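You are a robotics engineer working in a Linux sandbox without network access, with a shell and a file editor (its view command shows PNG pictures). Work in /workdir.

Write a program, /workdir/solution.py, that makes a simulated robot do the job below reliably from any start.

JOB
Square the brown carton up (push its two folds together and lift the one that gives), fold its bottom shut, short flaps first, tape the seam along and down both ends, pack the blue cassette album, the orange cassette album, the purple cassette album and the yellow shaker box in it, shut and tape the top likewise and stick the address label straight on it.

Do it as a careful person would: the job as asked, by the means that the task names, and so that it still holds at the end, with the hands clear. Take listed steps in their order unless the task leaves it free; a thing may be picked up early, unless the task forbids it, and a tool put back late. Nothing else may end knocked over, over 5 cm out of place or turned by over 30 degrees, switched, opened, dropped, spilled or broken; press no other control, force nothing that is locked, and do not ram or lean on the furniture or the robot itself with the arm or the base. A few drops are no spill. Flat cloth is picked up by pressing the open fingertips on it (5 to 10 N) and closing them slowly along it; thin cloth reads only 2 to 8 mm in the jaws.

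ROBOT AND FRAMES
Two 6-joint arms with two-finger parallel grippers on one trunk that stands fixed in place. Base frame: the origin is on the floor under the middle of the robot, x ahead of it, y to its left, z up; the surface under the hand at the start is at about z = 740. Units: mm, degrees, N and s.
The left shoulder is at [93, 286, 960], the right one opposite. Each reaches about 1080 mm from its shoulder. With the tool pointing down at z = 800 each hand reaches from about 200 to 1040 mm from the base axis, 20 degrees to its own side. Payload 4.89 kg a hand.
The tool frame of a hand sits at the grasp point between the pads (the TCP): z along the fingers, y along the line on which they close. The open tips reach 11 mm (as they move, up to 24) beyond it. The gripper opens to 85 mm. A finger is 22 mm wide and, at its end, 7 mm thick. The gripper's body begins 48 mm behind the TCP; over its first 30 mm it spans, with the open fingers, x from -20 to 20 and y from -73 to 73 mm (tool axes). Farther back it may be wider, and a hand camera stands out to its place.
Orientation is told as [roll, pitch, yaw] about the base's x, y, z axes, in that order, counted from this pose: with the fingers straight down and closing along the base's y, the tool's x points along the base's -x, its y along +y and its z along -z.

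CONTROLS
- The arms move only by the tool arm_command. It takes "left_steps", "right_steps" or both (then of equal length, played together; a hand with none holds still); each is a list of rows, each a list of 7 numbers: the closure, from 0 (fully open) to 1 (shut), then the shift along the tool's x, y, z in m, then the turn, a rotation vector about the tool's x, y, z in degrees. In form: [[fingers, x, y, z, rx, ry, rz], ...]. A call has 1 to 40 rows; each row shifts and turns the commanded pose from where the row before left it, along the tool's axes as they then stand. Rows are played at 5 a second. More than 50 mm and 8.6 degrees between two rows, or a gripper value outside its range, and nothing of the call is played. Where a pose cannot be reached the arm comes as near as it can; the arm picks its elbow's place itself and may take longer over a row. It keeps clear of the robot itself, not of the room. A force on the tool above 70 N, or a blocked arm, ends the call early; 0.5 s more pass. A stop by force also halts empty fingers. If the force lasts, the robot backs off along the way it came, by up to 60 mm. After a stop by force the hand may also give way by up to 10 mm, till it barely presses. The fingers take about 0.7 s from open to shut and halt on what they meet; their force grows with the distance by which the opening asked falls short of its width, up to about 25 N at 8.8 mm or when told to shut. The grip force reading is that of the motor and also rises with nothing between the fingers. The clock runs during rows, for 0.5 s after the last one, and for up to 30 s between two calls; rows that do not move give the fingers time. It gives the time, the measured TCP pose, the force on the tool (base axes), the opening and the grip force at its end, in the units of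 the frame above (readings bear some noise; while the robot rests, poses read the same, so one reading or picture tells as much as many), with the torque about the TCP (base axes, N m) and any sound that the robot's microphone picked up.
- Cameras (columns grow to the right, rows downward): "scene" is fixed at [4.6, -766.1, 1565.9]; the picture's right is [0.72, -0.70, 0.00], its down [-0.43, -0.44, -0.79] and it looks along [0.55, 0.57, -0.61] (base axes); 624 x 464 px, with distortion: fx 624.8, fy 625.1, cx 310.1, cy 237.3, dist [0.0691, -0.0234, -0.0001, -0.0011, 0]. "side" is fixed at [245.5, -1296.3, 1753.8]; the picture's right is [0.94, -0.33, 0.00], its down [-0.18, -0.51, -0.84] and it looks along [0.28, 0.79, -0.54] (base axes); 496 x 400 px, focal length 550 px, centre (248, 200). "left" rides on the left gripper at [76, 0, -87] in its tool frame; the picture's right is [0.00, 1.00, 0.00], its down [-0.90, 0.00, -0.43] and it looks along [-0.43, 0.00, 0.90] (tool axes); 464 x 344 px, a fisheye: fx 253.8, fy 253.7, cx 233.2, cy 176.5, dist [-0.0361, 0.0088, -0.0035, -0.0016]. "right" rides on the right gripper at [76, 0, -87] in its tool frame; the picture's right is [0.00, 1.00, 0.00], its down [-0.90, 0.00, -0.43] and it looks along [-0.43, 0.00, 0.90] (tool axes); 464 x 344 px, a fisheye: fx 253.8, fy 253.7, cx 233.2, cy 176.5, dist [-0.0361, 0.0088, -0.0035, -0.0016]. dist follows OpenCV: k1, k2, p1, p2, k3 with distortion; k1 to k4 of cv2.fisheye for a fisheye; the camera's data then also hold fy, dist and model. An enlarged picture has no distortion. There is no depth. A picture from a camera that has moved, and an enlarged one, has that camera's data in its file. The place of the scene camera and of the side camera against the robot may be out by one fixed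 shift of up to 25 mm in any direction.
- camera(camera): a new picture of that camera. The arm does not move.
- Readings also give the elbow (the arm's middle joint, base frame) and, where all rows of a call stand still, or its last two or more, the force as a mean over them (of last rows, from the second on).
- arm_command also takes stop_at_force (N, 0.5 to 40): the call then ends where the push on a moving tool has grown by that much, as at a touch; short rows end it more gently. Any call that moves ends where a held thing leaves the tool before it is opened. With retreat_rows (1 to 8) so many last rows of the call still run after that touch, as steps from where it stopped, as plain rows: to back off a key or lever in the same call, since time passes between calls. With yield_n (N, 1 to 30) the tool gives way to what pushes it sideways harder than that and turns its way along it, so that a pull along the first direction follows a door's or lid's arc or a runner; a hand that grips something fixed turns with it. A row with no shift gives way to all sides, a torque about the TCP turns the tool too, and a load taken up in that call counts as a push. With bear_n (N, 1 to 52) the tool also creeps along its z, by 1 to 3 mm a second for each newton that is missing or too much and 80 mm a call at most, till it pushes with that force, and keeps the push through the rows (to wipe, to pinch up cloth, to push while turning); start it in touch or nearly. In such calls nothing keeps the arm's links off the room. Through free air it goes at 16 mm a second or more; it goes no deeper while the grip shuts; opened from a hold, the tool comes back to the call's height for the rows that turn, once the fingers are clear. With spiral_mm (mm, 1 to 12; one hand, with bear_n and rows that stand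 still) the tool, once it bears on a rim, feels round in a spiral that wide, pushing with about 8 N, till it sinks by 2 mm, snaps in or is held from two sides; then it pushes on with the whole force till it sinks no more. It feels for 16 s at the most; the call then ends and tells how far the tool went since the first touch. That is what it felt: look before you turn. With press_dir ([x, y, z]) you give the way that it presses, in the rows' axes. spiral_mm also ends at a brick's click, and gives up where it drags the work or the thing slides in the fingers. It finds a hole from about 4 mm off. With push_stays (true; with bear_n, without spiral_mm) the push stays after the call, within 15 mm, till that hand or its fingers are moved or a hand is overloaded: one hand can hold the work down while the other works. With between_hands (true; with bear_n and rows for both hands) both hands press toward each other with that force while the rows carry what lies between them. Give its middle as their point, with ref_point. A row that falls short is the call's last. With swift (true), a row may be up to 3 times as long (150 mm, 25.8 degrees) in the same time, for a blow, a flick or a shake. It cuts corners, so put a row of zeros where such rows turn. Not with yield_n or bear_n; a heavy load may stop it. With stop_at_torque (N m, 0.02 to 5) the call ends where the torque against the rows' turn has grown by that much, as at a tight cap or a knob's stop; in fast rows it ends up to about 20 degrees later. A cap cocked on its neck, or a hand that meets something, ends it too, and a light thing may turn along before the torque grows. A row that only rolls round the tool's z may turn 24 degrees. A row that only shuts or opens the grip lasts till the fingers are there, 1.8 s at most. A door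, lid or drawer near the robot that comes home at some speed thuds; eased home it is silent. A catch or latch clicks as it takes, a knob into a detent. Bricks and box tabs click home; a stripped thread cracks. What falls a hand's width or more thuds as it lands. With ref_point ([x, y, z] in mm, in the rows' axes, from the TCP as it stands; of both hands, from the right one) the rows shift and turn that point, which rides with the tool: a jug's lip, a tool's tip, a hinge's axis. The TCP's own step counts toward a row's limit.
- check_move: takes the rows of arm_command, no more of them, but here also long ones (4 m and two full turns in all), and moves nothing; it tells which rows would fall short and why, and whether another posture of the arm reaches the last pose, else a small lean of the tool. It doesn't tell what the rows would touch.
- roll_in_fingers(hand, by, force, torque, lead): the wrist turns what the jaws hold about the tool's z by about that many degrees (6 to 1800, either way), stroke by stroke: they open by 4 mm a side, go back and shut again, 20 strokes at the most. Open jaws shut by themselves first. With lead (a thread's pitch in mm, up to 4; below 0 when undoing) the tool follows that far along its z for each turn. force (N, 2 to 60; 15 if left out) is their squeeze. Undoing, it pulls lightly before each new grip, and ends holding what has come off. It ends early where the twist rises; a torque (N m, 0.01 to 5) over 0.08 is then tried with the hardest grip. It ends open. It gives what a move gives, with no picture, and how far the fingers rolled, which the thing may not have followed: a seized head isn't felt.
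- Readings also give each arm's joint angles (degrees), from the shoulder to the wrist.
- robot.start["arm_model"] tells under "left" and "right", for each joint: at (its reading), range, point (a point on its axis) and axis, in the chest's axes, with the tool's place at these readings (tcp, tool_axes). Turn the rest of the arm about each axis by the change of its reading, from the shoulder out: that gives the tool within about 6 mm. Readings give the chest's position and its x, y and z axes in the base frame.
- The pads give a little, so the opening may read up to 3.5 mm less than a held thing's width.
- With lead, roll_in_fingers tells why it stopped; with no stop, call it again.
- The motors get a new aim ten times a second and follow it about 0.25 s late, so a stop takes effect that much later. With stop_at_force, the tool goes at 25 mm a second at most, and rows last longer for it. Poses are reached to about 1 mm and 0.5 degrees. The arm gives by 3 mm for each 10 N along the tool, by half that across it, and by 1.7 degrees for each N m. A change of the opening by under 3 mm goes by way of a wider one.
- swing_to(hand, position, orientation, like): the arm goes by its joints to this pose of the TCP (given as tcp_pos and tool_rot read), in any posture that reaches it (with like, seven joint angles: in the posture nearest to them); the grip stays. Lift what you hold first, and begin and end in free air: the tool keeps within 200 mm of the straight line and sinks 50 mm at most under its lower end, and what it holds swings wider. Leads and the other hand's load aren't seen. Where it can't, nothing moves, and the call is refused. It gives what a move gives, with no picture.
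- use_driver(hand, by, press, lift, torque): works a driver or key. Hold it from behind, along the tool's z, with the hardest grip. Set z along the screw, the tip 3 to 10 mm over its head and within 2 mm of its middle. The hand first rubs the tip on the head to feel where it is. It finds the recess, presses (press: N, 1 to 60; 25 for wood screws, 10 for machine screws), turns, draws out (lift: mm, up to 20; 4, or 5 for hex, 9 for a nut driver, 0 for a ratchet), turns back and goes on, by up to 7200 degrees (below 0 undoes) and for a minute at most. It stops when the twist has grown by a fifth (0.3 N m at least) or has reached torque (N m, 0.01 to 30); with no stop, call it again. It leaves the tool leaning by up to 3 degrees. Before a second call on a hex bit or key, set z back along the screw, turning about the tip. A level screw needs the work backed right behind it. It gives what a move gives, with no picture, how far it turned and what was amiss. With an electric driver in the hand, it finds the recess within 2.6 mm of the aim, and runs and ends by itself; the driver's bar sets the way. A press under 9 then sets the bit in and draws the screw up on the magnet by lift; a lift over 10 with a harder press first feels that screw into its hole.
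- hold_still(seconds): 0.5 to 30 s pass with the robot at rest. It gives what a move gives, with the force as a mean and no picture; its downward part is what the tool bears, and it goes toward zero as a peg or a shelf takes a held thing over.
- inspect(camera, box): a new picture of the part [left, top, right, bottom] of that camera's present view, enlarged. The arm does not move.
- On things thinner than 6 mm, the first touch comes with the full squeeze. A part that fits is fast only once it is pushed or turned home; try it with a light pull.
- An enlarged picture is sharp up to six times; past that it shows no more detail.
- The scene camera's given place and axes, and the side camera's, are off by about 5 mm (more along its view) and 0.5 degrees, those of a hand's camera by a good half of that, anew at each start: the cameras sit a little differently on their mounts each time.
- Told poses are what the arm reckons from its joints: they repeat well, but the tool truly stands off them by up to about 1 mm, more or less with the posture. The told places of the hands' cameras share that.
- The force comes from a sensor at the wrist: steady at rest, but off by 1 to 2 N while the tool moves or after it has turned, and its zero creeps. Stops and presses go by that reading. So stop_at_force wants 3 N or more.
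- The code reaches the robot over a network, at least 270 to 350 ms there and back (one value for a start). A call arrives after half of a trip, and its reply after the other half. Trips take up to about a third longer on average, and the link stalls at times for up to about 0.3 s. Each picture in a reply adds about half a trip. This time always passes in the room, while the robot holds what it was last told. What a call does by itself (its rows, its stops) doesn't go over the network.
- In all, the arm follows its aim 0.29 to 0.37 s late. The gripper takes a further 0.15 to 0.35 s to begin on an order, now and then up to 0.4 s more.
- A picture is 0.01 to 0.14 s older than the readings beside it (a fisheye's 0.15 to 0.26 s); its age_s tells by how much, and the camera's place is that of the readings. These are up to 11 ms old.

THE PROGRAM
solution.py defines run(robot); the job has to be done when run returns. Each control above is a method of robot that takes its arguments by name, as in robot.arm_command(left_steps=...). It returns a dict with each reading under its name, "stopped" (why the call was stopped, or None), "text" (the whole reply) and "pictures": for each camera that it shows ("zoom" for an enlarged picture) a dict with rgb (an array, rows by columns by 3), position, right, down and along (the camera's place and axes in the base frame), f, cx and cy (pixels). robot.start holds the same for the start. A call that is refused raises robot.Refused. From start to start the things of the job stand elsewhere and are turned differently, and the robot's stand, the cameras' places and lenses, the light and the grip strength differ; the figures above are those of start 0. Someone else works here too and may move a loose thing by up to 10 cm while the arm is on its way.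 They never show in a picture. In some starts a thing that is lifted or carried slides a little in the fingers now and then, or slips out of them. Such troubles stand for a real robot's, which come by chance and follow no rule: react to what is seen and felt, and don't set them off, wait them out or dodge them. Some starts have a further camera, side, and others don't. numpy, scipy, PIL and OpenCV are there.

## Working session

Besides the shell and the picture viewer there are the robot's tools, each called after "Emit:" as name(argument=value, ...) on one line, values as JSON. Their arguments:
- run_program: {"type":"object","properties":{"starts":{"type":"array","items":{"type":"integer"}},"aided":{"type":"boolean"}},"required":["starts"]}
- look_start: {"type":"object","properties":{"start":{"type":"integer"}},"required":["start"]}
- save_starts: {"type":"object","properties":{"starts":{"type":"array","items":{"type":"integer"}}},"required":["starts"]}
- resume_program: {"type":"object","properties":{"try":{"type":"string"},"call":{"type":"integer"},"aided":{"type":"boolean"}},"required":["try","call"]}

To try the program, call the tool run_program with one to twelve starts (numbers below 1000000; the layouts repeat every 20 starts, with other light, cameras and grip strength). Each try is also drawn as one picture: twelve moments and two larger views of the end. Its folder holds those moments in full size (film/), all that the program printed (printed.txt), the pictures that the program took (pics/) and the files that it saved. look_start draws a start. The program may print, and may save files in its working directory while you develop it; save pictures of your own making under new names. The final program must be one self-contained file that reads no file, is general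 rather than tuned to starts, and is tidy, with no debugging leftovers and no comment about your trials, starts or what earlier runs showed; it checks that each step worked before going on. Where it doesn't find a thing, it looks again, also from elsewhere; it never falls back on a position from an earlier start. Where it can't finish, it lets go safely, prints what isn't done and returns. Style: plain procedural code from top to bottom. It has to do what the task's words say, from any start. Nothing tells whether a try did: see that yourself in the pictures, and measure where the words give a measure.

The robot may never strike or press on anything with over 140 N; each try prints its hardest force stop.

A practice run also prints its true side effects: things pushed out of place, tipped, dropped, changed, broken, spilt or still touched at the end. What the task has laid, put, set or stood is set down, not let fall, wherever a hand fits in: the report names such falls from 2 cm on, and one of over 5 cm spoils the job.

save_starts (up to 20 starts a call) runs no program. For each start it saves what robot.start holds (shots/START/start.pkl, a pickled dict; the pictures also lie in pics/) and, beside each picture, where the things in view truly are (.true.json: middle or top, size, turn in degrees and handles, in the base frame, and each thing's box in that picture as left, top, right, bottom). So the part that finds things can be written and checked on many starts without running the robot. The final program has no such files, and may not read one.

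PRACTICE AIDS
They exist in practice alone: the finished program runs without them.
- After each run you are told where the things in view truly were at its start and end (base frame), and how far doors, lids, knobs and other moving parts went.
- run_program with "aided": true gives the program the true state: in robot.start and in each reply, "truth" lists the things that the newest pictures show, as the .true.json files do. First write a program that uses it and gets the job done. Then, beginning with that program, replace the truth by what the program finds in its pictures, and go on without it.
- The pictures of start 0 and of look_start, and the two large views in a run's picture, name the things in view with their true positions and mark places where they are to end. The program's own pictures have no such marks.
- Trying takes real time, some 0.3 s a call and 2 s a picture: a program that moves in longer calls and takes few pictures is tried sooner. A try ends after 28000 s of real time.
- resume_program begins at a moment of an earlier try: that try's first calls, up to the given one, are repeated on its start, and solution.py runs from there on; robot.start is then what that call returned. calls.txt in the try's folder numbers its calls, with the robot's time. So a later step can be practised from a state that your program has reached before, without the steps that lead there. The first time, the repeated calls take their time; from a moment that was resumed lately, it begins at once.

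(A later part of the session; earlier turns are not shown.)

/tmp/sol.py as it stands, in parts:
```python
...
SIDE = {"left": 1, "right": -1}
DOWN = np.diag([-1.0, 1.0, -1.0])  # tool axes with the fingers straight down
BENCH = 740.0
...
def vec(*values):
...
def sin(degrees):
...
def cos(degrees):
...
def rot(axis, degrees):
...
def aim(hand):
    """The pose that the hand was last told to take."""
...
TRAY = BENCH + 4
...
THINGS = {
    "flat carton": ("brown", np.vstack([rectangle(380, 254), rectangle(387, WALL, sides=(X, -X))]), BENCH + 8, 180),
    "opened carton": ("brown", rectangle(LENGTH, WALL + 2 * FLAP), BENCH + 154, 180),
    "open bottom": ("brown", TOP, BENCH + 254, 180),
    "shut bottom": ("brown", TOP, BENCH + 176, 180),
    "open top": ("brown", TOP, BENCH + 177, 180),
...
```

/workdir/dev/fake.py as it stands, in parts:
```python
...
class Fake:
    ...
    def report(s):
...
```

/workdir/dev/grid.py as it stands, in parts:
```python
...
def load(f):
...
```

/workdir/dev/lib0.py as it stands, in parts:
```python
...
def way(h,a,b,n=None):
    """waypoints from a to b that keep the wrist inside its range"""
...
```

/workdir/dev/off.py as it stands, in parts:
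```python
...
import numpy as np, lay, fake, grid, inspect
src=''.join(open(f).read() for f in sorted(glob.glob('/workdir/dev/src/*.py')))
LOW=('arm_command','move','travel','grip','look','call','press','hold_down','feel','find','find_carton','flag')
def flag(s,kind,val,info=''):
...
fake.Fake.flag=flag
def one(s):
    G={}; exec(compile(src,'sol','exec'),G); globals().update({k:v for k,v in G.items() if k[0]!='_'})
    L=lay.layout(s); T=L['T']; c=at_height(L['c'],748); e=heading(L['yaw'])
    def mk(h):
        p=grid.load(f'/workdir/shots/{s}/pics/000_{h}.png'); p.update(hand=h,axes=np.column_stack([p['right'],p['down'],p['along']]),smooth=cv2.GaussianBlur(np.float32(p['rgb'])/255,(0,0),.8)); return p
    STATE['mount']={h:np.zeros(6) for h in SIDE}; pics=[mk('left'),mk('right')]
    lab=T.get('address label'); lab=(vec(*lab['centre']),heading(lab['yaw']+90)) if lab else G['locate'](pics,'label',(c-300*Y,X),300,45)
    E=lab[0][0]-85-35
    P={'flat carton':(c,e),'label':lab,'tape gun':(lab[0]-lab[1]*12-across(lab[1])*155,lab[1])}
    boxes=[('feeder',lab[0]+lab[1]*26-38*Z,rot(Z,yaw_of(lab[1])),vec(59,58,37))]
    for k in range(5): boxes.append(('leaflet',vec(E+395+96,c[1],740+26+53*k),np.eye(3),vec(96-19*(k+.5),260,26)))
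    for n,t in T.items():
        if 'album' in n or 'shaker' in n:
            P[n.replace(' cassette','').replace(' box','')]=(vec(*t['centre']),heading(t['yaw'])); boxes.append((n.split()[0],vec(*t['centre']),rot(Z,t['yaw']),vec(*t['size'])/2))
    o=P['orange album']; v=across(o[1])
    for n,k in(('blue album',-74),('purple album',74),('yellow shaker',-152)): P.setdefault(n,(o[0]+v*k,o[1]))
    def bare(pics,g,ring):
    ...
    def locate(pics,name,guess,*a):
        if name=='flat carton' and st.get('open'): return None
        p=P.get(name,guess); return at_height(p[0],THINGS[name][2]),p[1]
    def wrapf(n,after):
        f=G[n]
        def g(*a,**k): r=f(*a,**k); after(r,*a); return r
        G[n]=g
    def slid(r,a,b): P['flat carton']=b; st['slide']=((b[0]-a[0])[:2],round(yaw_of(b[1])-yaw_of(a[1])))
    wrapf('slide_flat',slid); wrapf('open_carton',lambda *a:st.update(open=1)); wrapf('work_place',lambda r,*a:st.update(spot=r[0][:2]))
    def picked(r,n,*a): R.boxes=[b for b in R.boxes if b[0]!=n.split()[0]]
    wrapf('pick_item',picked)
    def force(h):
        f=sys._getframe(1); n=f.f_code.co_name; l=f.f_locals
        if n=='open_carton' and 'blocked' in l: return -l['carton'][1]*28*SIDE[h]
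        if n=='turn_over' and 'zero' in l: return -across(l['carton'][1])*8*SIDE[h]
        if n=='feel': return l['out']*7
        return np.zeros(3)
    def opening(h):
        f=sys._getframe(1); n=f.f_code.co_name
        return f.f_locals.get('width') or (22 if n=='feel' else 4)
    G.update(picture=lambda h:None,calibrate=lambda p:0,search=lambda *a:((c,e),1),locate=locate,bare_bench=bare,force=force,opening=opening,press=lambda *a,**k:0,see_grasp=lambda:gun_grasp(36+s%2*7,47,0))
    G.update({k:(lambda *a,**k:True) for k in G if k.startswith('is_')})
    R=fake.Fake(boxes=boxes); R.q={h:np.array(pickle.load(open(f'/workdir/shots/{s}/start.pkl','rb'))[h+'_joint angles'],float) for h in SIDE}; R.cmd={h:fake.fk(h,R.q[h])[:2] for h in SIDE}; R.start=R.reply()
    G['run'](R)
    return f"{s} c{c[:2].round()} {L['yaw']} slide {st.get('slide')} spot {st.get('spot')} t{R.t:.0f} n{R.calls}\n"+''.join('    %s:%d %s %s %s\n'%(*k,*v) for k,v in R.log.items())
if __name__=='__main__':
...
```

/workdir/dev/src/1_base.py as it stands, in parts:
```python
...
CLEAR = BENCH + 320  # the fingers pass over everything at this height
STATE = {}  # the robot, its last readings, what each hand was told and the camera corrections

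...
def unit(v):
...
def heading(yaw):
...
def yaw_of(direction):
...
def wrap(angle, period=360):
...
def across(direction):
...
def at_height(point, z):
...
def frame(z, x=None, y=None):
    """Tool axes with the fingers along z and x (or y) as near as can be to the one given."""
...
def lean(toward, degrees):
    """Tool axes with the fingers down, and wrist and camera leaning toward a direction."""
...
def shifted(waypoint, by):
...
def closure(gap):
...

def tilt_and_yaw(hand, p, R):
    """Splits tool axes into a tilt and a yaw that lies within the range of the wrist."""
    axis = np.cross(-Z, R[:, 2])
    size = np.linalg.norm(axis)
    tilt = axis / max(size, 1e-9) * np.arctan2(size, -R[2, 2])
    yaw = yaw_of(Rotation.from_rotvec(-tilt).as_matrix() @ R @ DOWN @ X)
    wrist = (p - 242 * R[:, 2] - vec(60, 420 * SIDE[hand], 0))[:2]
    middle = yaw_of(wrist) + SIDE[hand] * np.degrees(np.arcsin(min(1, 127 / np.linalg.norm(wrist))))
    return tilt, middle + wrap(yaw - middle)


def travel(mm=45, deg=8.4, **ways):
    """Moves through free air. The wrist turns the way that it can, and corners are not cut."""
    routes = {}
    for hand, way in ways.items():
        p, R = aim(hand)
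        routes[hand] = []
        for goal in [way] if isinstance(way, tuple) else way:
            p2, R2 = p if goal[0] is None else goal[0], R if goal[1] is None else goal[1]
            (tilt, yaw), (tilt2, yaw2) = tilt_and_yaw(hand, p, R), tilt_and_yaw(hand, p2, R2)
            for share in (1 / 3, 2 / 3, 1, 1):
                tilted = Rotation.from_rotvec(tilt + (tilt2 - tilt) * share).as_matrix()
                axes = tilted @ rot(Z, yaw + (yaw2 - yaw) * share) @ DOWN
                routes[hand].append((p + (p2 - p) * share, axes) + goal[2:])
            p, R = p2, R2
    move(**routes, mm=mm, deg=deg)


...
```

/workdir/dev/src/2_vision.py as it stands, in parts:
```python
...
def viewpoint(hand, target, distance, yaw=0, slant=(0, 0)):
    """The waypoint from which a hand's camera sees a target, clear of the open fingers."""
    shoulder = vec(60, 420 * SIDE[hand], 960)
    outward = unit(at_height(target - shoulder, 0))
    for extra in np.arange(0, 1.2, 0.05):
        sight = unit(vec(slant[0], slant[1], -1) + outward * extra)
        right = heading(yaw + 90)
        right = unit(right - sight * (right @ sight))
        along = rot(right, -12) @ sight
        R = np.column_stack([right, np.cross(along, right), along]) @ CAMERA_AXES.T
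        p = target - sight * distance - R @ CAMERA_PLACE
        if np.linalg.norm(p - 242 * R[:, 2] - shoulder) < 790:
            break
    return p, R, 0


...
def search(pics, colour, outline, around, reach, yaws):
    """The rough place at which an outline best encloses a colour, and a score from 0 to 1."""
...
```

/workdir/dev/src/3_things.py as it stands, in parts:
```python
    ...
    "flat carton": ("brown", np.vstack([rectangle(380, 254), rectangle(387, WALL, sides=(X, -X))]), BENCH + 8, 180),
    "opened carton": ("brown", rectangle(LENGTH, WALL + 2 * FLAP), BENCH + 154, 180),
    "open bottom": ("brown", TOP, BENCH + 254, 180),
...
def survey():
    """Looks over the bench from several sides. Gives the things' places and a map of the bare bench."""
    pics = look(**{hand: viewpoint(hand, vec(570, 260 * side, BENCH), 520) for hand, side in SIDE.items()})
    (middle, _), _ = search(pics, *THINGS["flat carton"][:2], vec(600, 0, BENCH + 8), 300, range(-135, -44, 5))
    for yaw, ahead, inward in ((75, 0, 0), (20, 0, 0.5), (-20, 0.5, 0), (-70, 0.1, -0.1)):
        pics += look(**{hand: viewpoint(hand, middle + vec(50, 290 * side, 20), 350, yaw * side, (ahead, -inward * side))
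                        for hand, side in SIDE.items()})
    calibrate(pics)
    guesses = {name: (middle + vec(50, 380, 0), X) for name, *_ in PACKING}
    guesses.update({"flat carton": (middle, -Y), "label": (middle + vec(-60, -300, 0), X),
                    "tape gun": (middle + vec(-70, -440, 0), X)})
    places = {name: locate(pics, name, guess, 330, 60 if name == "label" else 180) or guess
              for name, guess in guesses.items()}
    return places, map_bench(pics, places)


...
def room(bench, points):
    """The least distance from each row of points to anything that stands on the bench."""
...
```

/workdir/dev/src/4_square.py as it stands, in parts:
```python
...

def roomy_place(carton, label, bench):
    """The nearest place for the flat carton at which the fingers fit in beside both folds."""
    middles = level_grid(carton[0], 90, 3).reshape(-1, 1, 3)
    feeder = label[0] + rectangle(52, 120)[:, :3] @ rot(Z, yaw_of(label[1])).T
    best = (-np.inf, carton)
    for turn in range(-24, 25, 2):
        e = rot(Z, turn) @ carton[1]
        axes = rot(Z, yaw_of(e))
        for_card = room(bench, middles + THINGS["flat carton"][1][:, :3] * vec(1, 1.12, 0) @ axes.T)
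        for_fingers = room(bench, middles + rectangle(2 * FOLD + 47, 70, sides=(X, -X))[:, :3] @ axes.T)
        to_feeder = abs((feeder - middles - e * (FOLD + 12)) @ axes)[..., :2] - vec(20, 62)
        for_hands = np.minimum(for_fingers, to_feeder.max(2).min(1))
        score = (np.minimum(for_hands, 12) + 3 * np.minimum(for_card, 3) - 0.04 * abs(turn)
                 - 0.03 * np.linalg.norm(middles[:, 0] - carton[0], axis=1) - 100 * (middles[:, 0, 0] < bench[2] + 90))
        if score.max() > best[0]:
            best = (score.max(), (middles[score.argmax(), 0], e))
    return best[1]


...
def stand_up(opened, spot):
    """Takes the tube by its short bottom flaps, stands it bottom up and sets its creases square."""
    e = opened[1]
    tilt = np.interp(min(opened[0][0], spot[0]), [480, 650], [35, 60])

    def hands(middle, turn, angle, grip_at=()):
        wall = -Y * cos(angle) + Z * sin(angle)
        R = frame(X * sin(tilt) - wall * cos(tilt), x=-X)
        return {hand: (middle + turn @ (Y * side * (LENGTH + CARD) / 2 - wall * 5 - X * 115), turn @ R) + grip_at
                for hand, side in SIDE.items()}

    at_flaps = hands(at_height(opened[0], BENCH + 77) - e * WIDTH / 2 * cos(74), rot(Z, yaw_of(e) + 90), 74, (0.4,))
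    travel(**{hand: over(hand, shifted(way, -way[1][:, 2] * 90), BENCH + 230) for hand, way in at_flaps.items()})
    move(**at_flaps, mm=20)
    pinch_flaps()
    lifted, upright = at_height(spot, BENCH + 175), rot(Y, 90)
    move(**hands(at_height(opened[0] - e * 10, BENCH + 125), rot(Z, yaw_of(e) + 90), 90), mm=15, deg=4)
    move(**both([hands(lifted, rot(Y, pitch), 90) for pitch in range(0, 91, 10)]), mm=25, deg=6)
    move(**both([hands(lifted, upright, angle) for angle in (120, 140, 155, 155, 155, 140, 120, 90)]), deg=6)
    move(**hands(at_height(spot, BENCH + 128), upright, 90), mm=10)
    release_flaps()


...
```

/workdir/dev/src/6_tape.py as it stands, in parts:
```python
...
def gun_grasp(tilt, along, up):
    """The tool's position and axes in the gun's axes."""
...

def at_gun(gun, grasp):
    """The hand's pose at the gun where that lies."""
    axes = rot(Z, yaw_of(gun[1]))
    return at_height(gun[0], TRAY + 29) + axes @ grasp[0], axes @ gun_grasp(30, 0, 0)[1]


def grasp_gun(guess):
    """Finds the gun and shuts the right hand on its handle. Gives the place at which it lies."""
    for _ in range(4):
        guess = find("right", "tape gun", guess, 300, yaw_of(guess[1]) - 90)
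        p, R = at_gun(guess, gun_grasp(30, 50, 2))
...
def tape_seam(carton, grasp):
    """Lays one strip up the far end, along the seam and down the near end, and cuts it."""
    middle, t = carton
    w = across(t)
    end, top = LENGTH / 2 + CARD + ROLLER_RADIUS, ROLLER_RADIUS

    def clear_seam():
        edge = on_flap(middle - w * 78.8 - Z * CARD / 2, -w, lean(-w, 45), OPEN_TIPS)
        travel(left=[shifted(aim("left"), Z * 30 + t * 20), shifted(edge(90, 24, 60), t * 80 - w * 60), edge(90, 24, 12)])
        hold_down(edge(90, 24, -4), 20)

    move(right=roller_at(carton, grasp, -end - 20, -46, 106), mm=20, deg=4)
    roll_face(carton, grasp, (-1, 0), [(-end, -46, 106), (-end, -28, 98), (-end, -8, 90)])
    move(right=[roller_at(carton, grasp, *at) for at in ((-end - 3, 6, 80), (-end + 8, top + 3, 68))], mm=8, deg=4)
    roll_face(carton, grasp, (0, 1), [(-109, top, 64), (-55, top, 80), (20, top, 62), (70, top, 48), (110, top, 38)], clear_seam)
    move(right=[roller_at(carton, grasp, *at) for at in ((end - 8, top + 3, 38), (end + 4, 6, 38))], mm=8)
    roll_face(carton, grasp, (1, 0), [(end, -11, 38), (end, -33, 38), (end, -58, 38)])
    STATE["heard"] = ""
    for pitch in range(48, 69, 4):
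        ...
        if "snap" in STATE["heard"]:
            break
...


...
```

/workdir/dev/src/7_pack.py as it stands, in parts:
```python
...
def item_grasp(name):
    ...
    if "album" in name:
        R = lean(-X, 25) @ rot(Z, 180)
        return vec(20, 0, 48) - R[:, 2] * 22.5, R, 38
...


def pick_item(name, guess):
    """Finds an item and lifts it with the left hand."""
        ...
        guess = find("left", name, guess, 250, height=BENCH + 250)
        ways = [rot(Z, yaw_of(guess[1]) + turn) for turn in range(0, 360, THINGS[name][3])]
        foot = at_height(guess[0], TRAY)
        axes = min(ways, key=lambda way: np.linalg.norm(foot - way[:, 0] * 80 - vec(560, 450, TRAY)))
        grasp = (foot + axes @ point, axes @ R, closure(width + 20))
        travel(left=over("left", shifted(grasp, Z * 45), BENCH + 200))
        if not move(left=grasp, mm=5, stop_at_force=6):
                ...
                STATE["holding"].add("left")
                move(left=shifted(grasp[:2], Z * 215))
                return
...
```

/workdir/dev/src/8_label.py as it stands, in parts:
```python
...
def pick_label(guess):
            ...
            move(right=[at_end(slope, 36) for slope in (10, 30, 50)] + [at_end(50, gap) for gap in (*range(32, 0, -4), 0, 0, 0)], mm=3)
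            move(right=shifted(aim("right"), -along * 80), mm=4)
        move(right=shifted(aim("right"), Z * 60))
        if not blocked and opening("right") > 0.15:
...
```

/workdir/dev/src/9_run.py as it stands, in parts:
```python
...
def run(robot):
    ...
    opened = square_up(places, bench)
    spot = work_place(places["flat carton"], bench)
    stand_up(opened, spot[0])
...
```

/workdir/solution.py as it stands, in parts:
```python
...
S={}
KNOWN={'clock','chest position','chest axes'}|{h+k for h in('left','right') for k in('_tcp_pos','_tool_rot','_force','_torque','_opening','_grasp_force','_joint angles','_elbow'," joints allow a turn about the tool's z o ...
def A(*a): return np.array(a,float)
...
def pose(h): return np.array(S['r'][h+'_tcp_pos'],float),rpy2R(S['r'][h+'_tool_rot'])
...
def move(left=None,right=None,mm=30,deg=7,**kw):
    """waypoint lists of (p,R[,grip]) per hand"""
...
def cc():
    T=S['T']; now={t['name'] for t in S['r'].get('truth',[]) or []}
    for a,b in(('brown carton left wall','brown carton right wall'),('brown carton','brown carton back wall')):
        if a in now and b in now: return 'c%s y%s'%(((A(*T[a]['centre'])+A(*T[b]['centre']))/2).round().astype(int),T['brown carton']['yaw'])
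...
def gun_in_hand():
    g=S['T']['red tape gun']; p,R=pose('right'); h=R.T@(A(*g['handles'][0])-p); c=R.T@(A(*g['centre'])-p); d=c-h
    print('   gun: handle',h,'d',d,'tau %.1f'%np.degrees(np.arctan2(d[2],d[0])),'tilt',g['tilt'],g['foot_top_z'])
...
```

```bash
cd /workdir; wc -l /tmp/sol.py; export OMP_NUM_THREADS=1; time python3 dev/off.py
```

```text
1092 /tmp/sol.py
0 c[688. -41.] -109.0 slide None spot [660. -20.] t696 n212
    open_carton:600 right hits feeder 6 palm
    open_carton:602 right hits feeder 8 palm
1 c[481. -78.] -105.0 slide None spot [540. -20.] t695 n212
    tape_seam:883 right hits leaflet -22 palm
    roll_face:858 right hits leaflet -19 palm
    roll_face:862 right hits leaflet -8 palm
    stick_label:1062 right self -3 ('upper', 'w3')
    stick_label:1066 right self 17 ('upper', 'w3')
2 c[617.  76.] -95.0 slide None spot [617.1  60. ] t700 n212
3 c[675.  49.] -92.0 slide (array([-84.,  15.]), 2) spot [660.  50.] t723 n217
    open_carton:600 right hits feeder 7 palm
    stand_up:673 right joint 4 -42 [ 658.  -71. 1030.]
    stand_up:673 right unreachable -1 [ 656.  -69. 1030.]
    stand_up:673 right self 14 ('fore', 'cam')
    release_flaps:652 right joint 4 -5 [ 655.  -67. 1063.]
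    carry_by_flaps:685 right joint 4 -5 [ 655.  -67. 1063.]
    pick_item:969 left joint 7 -2 [733. 305. 940.]
    pick_item:970 left joint 7 -2 [733. 305. 847.]
    pick_item:971 left joint 7 -2 [733. 305. 807.]
    pick_item:974 left joint 7 -2 [733. 305. 834.]
4 c[623.  -8.] -94.0 slide (array([63., 24.]), 2) spot [622.5  10. ] t713 n217
    open_carton:600 right hits feeder 8 palm
5 c[612.  53.] -100.0 slide (array([3., 6.]), 0) spot [612.  50.] t726 n217
    pick_item:969 left joint 7 -5 [629. 424. 940.]
    pick_item:970 left joint 7 -5 [629. 424. 852.]
    pick_item:971 left joint 7 -5 [629. 424. 812.]
    pick_item:974 left joint 7 -5 [629. 424. 839.]
6 c[630. -51.] -82.0 slide (array([39., 30.]), -4) spot [630.3 -20. ] t710 n217
7 c[700. 147.] -75.0 slide None spot [660. 110.] t706 n212
    stand_up:673 right joint 4 -7 [ 656.   -9. 1030.]
    release_flaps:652 right joint 4 -5 [ 763.   55. 1065.]
    shut:754 right joint 4 -5 [ 763.   55. 1065.]
    tape_seam:887 arms 44 ('upper', 'w3')
    roll_face:858 arms 46 ('upper', 'w3')
    pick_item:969 left unreachable -1 [979. 464. 942.]
    pick_item:969 left joint 4 -5 [983. 465. 885.]
    pick_item:969 left hits leaflet -22 box
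    pick_item:970 left hits leaflet -38 w3
    pick_item:971 left hits leaflet -38 w3
    pick_item:974 left hits leaflet -25 w3
    pick_item:974 left joint 4 -12 [983. 465. 893.]
    pick_item:974 left unreachable -1 [983. 465. 920.]
    place_item:992 left unreachable -1 [ 966.  448. 1027.]
    place_item:992 left hits leaflet -14 w3
    place_item:992 left joint 4 -5 [ 915.  397. 1027.]
    place_item:992 left jump -34 [ -3.  65.   0.   7.  71. 107. -68.]
8 c[474.  95.] -86.0 slide (array([-12.,  33.]), 0) spot [540. 100.] t715 n217
    stand_up:668 left self 12 ('upper', 'w2')
    pinch_flaps:644 left self 16 ('upper', 'w2')
    stand_up:671 left self -13 ('upper', 'w2')
    stand_up:671 left joint 4 -1 [339. 247. 860.]
    stand_up:672 left self 5 ('upper', 'w2')
    tape_seam:887 arms 47 ('upper', 'w3')
    tape_seam:883 right hits leaflet -22 palm
    roll_face:858 right hits leaflet -22 palm
    roll_face:862 right hits leaflet -17 palm
    pick_label:1033 right self 15 ('upper', 'w2')
    stick_label:1057 right hits feeder -10 w1
    stick_label:1060 right hits feeder -9 w1
    stick_label:1061 right hits feeder -5 w1
9 c[564.  77.] -88.0 slide (array([0., 0.]), 8) spot [563.7  60. ] t716 n217
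    tape_seam:883 right hits leaflet 0 palm
    roll_face:858 right hits leaflet 6 palm
10 c[634. 112.] -89.0 slide (array([12., 18.]), -4) spot [634.3 110. ] t716 n217
    grasp_gun:808 right joint 7 -1 [ 614. -324.  970.]
    grasp_gun:809 right joint 7 -1 [ 614. -324.  820.]
    grasp_gun:810 right joint 7 -1 [ 614. -324.  775.]
    tape:900 right joint 7 -1 [ 614. -324.  785.]
    tape:901 right joint 7 -1 [ 614. -324.  859.]
    put_gun_back:823 right joint 7 -1 [ 611. -324. 1063.]
    put_gun_back:824 right joint 7 -1 [ 611. -324.  826.]
    put_gun_back:826 right joint 7 -1 [ 611. -324.  774.]
    put_gun_back:827 right joint 7 -1 [ 611. -324.  802.]
    turn_over:938 right joint 7 -1 [ 611. -324.  982.]
    pick_label:1024 right joint 7 -1 [ 611. -324.  973.]
11 c[519.  51.] -90.0 slide (array([-72.,  18.]), 8) spot [540.  60.] t723 n217
    open_carton:600 right hits feeder 4 palm
    open_carton:602 right hits feeder 6 palm
12 c[602. -58.] -99.0 slide (array([ 0., 27.]), 0) spot [602.4 -20. ] t709 n217
    tape_seam:883 right hits leaflet 3 palm
13 c[515.  83.] -90.0 slide None spot [540.  80.] t694 n212
    tape_seam:883 right hits leaflet -13 palm
    roll_face:858 right hits leaflet -7 palm
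    roll_face:862 right hits leaflet 4 palm
    stick_label:1057 right hits feeder 4 w1
    stick_label:1060 right hits feeder 4 w1
    stick_label:1061 right hits feeder 6 w1
14 c[691. -62.] -89.0 slide (array([12., 18.]), -8) spot [660. -20.] t721 n217
15 c[590.  56.] -105.0 slide (array([ 0., -6.]), 0) spot [589.6  40. ] t712 n217
16 c[604.  77.] -77.0 slide (array([-6.,  6.]), 0) spot [604.2  90. ] t726 n217
    open_carton:600 right hits feeder 8 palm
    pick_item:969 left joint 7 -4 [602. 486. 940.]
    pick_item:970 left joint 7 -4 [602. 486. 852.]
    pick_item:971 left joint 7 -4 [602. 486. 812.]
    pick_item:974 left joint 7 -4 [602. 486. 839.]
    tape_seam:883 right hits leaflet -1 palm
    roll_face:858 right hits leaflet 6 palm
17 c[519. 101.] -90.0 slide None spot [540. 100.] t700 n212
    open_carton:600 right hits feeder 5 palm
    open_carton:602 right hits feeder 7 palm
    roll_face:862 arms 37 ('upper', 'w3')
    tape_seam:887 arms 32 ('upper', 'w3')
    tape_seam:887 right self 24 ('fore', 'cam')
    roll_face:858 arms 32 ('upper', 'w3')
    roll_face:858 right self 24 ('fore', 'cam')
    roll_face:869 arms 43 ('upper', 'w3')
18 c[680.  26.] -84.0 slide (array([0., 0.]), -4) spot [660.  30.] t707 n217
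19 c[492. 116.] -71.0 slide (array([0., 0.]), 4) spot [540. 110.] t710 n217
    roll_face:862 arms 28 ('upper', 'w3')
    roll_face:869 arms 34 ('upper', 'w3')
    tape_seam:887 arms 23 ('upper', 'w3')
    tape_seam:887 right self 23 ('fore', 'cam')
    roll_face:858 arms 23 ('upper', 'w3')
    roll_face:858 right self 23 ('fore', 'cam')
    roll_face:862 right self 24 ('fore', 'cam')
    roll_face:869 right self 24 ('fore', 'cam')
    tape_seam:891 arms 40 ('upper', 'w3')
    tape_seam:883 right hits leaflet -22 palm
    roll_face:858 right hits leaflet -22 palm
    roll_face:862 right hits leaflet -13 palm
    stick_label:1057 right hits feeder -15 w1
    stick_label:1060 right hits feeder -14 w1
    stick_label:1061 right hits feeder -9 w1
real	1m3.217s
user	2m0.390s
sys	0m3.471s
```

```bash
cd /workdir; cat > dev/ed.py <<'E'
import glob
def rep(a,b,n=1):
    hits=[f for f in glob.glob('/workdir/dev/src/*.py') if a in open(f).read()]
    assert hits,('NOT FOUND',a[:60])
    tot=sum(open(f).read().count(a) for f in hits); assert n==0 or tot==n,('COUNT',tot,a[:60])
    for f in hits: s=open(f).read(); open(f,'w').write(s.replace(a,b))
def fn(name,new):
    """replace a whole top-level function"""
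    import re
    for f in glob.glob('/workdir/dev/src/*.py'):
        s=open(f).read(); m=re.search(r'^def %s\(.*?(?=^\S|\Z)'%name,s,re.S|re.M)
        if m: open(f,'w').write(s[:m.start()]+(new.strip('\n')+'\n\n\n' if new.strip() else '')+s[m.end():]); return
    raise Exception('no function '+name)
E
python3 - <<'E'
import sys; sys.path.insert(0,'dev'); from ed import *
rep('shoulder) < 790','shoulder) < 790')
rep('''    shoulder = vec(60, 420 * SIDE[hand], 960)
    outward = unit(at_height(target - shoulder, 0))''','''    outward = unit(at_height(target - SHOULDER[hand], 0))''')
rep('''np.linalg.norm(p - 242 * R[:, 2] - shoulder) < 790''','np.linalg.norm(wrist(hand, p, R)) < REACH')
rep('''STATE = {}''','''SHOULDER = {hand: np.array([60.0, 420 * side, 960]) for hand, side in SIDE.items()}
REACH = 880  # of the wrist from the shoulder, with the elbow still bent
STATE = {}''')
fn('tilt_and_yaw','''
def wrist(hand, p, R):
    """Where the wrist is, from the shoulder."""
    return p - 242 * R[:, 2] - SHOULDER[hand]


def tilt_and_yaw(hand, p, R):
    """Splits tool axes into a tilt and a yaw. Also tells how much farther the wrist could then turn."""
    axis = np.cross(-Z, R[:, 2])
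    size = np.linalg.norm(axis)
    tilt = axis / max(size, 1e-9) * np.arctan2(size, -R[2, 2])
    reach = wrist(hand, p, R)[:2]
    middle = yaw_of(reach) + SIDE[hand] * np.degrees(np.arcsin(min(1, 127 / np.linalg.norm(reach))))
    turn = wrap(yaw_of(Rotation.from_rotvec(-tilt).as_matrix() @ R @ DOWN @ X) - middle)
    return tilt, middle + turn, 172 - abs(turn)
''')
rep('(tilt, yaw), (tilt2, yaw2) =','(tilt, yaw, _), (tilt2, yaw2, _) =')
fn('at_gun','''
def at_gun(gun, grasp):
    """The hand's pose at the lying gun. At the end of the wrist's range it is turned a little less."""
    p = at_height(gun[0], TRAY + 29) + rot(Z, yaw_of(gun[1])) @ grasp[0]
    for turn in (0, 2, 4, 6, 8, 10, -2, -4, -6, -8):
        R = rot(Z, yaw_of(gun[1]) + turn) @ gun_grasp(30, 0, 0)[1]
        if tilt_and_yaw("right", p, R)[2] > 0:
            break
    return p, R
''')
rep('''        ways = [rot(Z, yaw_of(guess[1]) + turn) for turn in range(0, 360, THINGS[name][3])]
        foot = at_height(guess[0], TRAY)
        axes = min(ways, key=lambda way: np.linalg.norm(foot - way[:, 0] * 80 - vec(560, 450, TRAY)))
        grasp = (foot + axes @ point, axes @ R, closure(width + 20))
''','''        turns = [rot(Z, yaw_of(guess[1]) + turn) for turn in range(0, 360, THINGS[name][3])]
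        grasp = easiest([(at_height(guess[0], TRAY) + turn @ point, turn @ R, closure(width + 20)) for turn in turns])
''')
rep('''def pick_item(''','''def easiest(grasps):
    """The left hand's grasp that keeps the arm on its own side. Far out it leans a little, to reach."""
    options = []
    for p, R, closed in grasps:
        for slant in range(-12, 13, 3):
            leaned = rot(across(R[:, 1]), slant) @ R
            reach = wrist("left", p, leaned)
            cost = np.linalg.norm(reach + R[:, 0] * 40 - vec(560, 400, 0)) + 10 * abs(slant)
            cost += 10 * max(0, np.linalg.norm(reach) - REACH - 10) + 1000 * (tilt_and_yaw("left", p, leaned)[2] < 5)
            options.append((cost, (p, leaned, closed)))
    return min(options, key=lambda option: option[0])[1]


def pick_item(''')
rep("lean(-X, 25) @ rot(Z, 180)","frame(lean(-X, 25)[:, 2], x=X)")
rep('-46, 106), mm=20','-46, 88), mm=20'); rep('(-end, -46, 106), (-end, -28, 98), (-end, -8, 90)','(-end, -46, 88), (-end, -28, 88), (-end, -8, 88)')
rep(' - 100 * (middles[:, 0, 0] < bench[2] + 90))','''
                 - 0.2 * np.maximum(0, max(bench[2] + 100, 510) - middles[:, 0, 0]))''')
fn('work_place','''
def work_place(bench):
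    """Where the carton is to stand: aslant between the arms, as far from the other things as can be."""
    x = np.clip(bench[2] + 200, 550, 630)
    spots = np.array([[vec(x, y, BENCH)] for y in np.arange(0, 71 + (x - 550) / 4, 10)])
    sides = np.array([vec(ahead, 150 * side, 0) for ahead in range(-100, 81, 20) for side in (-1, 1)])
    score = np.minimum(room(bench, spots + sides), 80) - 0.1 * abs(spots[:, 0, 1] - 40)
    return spots[score.argmax(), 0], heading(152)
''')
rep('work_place(places["flat carton"], bench)','work_place(bench)')
rep('tilt = np.interp(min(opened[0][0], spot[0]), [480, 650], [35, 60])','tilt = np.interp(spot[0], [550, 630], [38, 58])')
E
sed -i "s/E=lab\[0\]\[0\]-85-35/E=min(lab[0][0]-110,c[0]-165)/; s/for k,v in R.log.items())/for k,v in worst(R.log))/" dev/off.py; sed -i "s/^def one(s):/def worst(log):\n    w={}\n    for k,v in log.items():\n        if (k[0],k[2]) not in w or v[0]<w[k[0],k[2]][1][0]: w[k[0],k[2]]=(k,v)\n    return [x for x in w.values() if not('hits' in x[0][2] and x[1][0]>3)]\ndef one(s):/" dev/off.py
export OMP_NUM_THREADS=1; time python3 dev/off.py
```

```text
0 c[688. -41.] -109.0 slide None spot [630.   0.] t690 n212
1 c[481. -78.] -105.0 slide (array([30.,  0.]), 0) spot [550.  40.] t711 n217
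2 c[617.  76.] -95.0 slide None spot [630.  60.] t691 n212
3 c[675.  49.] -92.0 slide (array([-90.,  21.]), 0) spot [630.  50.] t716 n217
4 c[623.  -8.] -94.0 slide (array([66., 24.]), 2) spot [630.  10.] t708 n217
5 c[612.  53.] -100.0 slide (array([3., 6.]), 0) spot [630.  50.] t703 n217
6 c[630. -51.] -82.0 slide (array([39., 30.]), -4) spot [630.   0.] t706 n217
7 c[700. 147.] -75.0 slide None spot [630.  90.] t696 n212
    pick_item:995 left joint 4 -4 [ 983.  465. 1027.]
    pick_item:995 left unreachable -1 [ 908.  455. 1027.]
    pick_item:991 left hits leaflet -18 box
8 c[474.  95.] -86.0 slide (array([15., 27.]), 18) spot [550.  70.] t709 n217
    turn_over:957 left hits leaflet 3 w3
    pick_label:1054 right self 15 ('upper', 'w2')
    stick_label:1076 right jump -38 [-16.  13.   0. 134. 152.  16.  53.]
9 c[564.  77.] -88.0 slide (array([0., 0.]), 8) spot [559.7  50. ] t711 n217
10 c[634. 112.] -89.0 slide (array([12., 18.]), -4) spot [630.  90.] t712 n217
11 c[519.  51.] -90.0 slide (array([ 0., 12.]), 0) spot [555.  60.] t707 n217
    open_carton:607 right hits feeder -1 palm
12 c[602. -58.] -99.0 slide (array([ 0., 27.]), 0) spot [598.4   0. ] t706 n217
13 c[515.  83.] -90.0 slide None spot [550.  70.] t693 n212
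14 c[691. -62.] -89.0 slide (array([12., 18.]), -8) spot [630.   0.] t714 n217
15 c[590.  56.] -105.0 slide (array([ 0., -6.]), 0) spot [599.6  40. ] t708 n217
16 c[604.  77.] -77.0 slide (array([0., 6.]), 0) spot [596.2  80. ] t710 n217
17 c[519. 101.] -90.0 slide None spot [555.  70.] t693 n212
18 c[680.  26.] -84.0 slide (array([0., 0.]), -4) spot [630.  30.] t704 n217
19 c[492. 116.] -71.0 slide (array([39.,  0.]), -22) spot [550.  70.] t714 n217
real	1m0.081s
user	1m52.317s
sys	0m3.255s
```

```bash
cd /workdir; python3 - <<'E'
import sys; sys.path.insert(0,'dev'); from ed import *
rep("move(left=shifted(grasp[:2], Z * 215))","""inward = X * np.clip(850 - grasp[0][0], -100, 0)
                move(left=[shifted(grasp[:2], -grasp[1][:, 2] * 20), shifted(grasp[:2], Z * 90 + inward / 8),
                           shifted(grasp[:2], Z * 215 + inward)])""")
rep("""move(right=shifted(aim("right"), -along * 80), mm=4)
        move(right=shifted(aim("right"), Z * 60))""","""move(right=shifted(aim("right"), -along * 40), mm=4)
        move(right=shifted(aim("right"), Z * 90), mm=10)""")
rep("- 0.2 * np.maximum(0, max(bench[2] + 100, 510) - middles[:, 0, 0]))","- 0.1 * np.maximum(0, 510 - middles[:, 0, 0]) - 100 * (middles[:, 0, 0] < bench[2] + 90))")
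E
cat > dev/wrap.py <<'E'

# ---------------------------------------------------------------- dev only
import sys, pickle, traceback, base64, copy
np.set_printoptions(precision=1, suppress=True, linewidth=200)
DEV = dict(n=0, log=[], T={}, snap={}, line=0)
def LOG(*a): DEV['log'].append(' '.join(str(x) for x in a))
def where():
    f = sys._getframe(2); out = []
    while f:
        n = f.f_code.co_name
        if n == JOB:
            if f.f_lineno != DEV['line']:
                DEV['line'] = f.f_lineno
                DEV['snap'][DEV['n']] = (f.f_lineno, copy.deepcopy({k: v for k, v in f.f_locals.items() if k not in ('robot', 'bench')}), copy.deepcopy({k: v for k, v in STATE.items() if k not in ('robot', 'readings')}))
                LOG('== after call', DEV['n'], 'line', f.f_lineno, out[-1:] )
            break
        if n not in ('move', 'travel', 'look', 'picture', 'grip', '<listcomp>'): out.append('%s:%d' % (n, f.f_lineno))
        f = f.f_back
    return '<'.join(out[:2])
_call = call
def call(control, **k):
    w = where(); r = _call(control, **k); DEV['n'] += 1
    if control == 'camera':
        for t in r.get('truth') or []: DEV['T'][t['name']] = dict(t, n=DEV['n'])
    if control == 'arm_command':
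        LOG(DEV['n'], '%.0fs' % r['clock'], w, *['%s%s F%s o%.1f' % (h[0], np.int32(np.round(r[h + '_tcp_pos'])), force(h), opening(h)) for h in SIDE if h + '_steps' in k],
            *[l[:150] for l in r['text'].splitlines() if re.match('heard|stopped|.*out of reach', l)])
    elif control == 'camera': LOG(DEV['n'], 'pic', k['camera'], w)
    return r
def true_place(name):
    T = {k: t for k, t in DEV['T'].items() if t['n'] > DEV['n'] - 2 or DEV['n'] < 25}; c = lambda n: vec(*T[n]['centre']); B = 'brown carton'
    if name == 'flat carton': return c(B) + 77 * heading(T[B]['yaw']), T[B]['yaw']
    if name == 'opened carton': return c(B + ' back wall'), T[B]['yaw']
    if name == 'tape gun': return vec(*T['red tape gun']['handles'][0]), T['red tape gun']['yaw']
    if 'label' in name: return c('address label'), T['address label']['yaw'] + 90
    if name[:4] in ('open', 'shut'):
        a, b = (B + ' left wall', B + ' right wall') if B + ' left wall' in T and B + ' right wall' in T else (B, B + ' back wall')
        return (c(a) + c(b)) / 2, T[B]['yaw'] if B in T else yaw_of(c(a) - c(b))
    n = [k for k in T if k.startswith(name.split()[0]) and 'plug' not in k][0]; return c(n), T[n]['yaw']
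def spy(name, report):
    f = globals()[name]
    def g(*a, **k):
        r = f(*a, **k)
        try: report(r, *a)
        except Exception as e: LOG('   spy', name, repr(e))
        return r
    globals()[name] = g
spy('search', lambda r, *a: DEV.update(score=r[1])); spy('fit', lambda r, *a: DEV.update(share=r[1], last=r[0]))
def rep_locate(r, pics, name, *a):
    p = r or DEV['last']; err = ''
    try: c, y = true_place(name); err = 'err %s %.1f' % ((p[0] - c)[:2], wrap(yaw_of(p[1]) - y, 90))
    except (KeyError, IndexError): pass
    ang = ' '.join('%s%.0f' % (''.join(w[0] for w in n.split()[2:4]), t['now']) for n, t in sorted(DEV['T'].items()) if 'now' in t and t['n'] > DEV['n'] - 2) if THINGS[name][0] == 'brown' and name[0] != 'f' else ''
    LOG('   LOC', name, 'ok' if r else 'NONE', p[0][:2], '%.1f s%.2f q%.2f' % (yaw_of(p[1]), DEV['score'], DEV['share']), err, ang)
spy('locate', rep_locate)
def rep_grasp(r):
    s = 'None'
    if r: s = '%s tau %.1f' % (r[0], np.degrees(np.arctan2(r[1][0, 2], -r[1][2, 2])))
    g = DEV['T'].get('red tape gun')
    if g:
        p, R = pose('right'); h = R.T @ (vec(*g['handles'][0]) - p); d = R.T @ (vec(*g['centre']) - p) - h; tau = np.arctan2(d[2], d[0])
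        s += ' true u %.1f w %.1f tau %.1f' % (-h @ vec(np.cos(tau), 0, np.sin(tau)), -h @ vec(np.sin(tau), 0, -np.cos(tau)), np.degrees(tau))
    LOG('   GRASP', s)
spy('see_grasp', rep_grasp); spy('calibrate', lambda *a: LOG('   MOUNT', STATE['mount'])); spy('map_bench', lambda r, *a: cv2.imwrite('bench.png', np.uint8(np.clip(r[1] * 4 + 60 * (r[1] > 0), 0, 255))))
for _n in [n for n in globals() if n.startswith('is_') or n in ('roomy_place', 'work_place')]: spy(_n, lambda r, *a, n=_n: LOG('   ' + n.upper(), r))
JOB = 'do_job' if 'do_job' in globals() else 'run'
_run = run
def run(robot):
    try:
        if 'SNAP' in globals():
            line, loc, st = pickle.loads(base64.b64decode(SNAP)); STATE.update(st, robot=robot, readings=robot.start); DEV['n'] = SNAPN
            exec(CODE, globals(), loc)
        else: _run(robot)
    except Exception as e:
        print('FAIL after call', DEV['n'], repr(e)[:200], ['%s:%d' % (f.name, f.lineno) for f in traceback.extract_tb(e.__traceback__)][1:])
    print('calls', DEV['n'], 'clock', STATE['readings'].get('clock'))
    open('log.txt', 'w').write('\n'.join(DEV['log']) + '\n'); pickle.dump(DEV['snap'], open('snap.pkl', 'wb'))
E
cat > build.sh <<'E'
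#!/bin/bash
# build.sh final | dev | resume RUN CALL  (code on stdin)
cd /workdir; cat dev/src/*.py > solution.py
[ "$1" != final ] && cat dev/wrap.py >> solution.py
[ "$1" = resume ] && python3 -c "
import pickle,base64,sys
s=pickle.load(open('runs/$2/snap.pkl','rb')); k=max(k for k in s if k<=$3); line,loc,st=s[k]
code=sys.stdin.read()
if k!=$3: code='STATE[\"aim\"]={h:pose(h) for h in SIDE}\n'+code
print('SNAPN=$3\nSNAP=%r\nCODE=%r'%(base64.b64encode(pickle.dumps(s[k])),code))" >> solution.py
python3 -c "import ast;ast.parse(open('solution.py').read())"
E
chmod +x build.sh; ./build.sh dev; OMP_NUM_THREADS=1 python3 dev/off.py 7 8 11
```

```text
7 c[700. 147.] -75.0 slide None spot [630.  90.] t696 n212
    pick_item:991 left hits leaflet -18 box
8 c[474.  95.] -86.0 slide (array([15., 27.]), 18) spot [550.  70.] t709 n217
    turn_over:957 left hits leaflet 3 w3
    pick_label:1056 right self 15 ('upper', 'w2')
    stick_label:1078 right jump -38 [-16.  13.   0. 134. 152.  16.  53.]
11 c[519.  51.] -90.0 slide (array([ 0., 12.]), 0) spot [555.  60.] t707 n217
    open_carton:607 right hits feeder -1 palm
```

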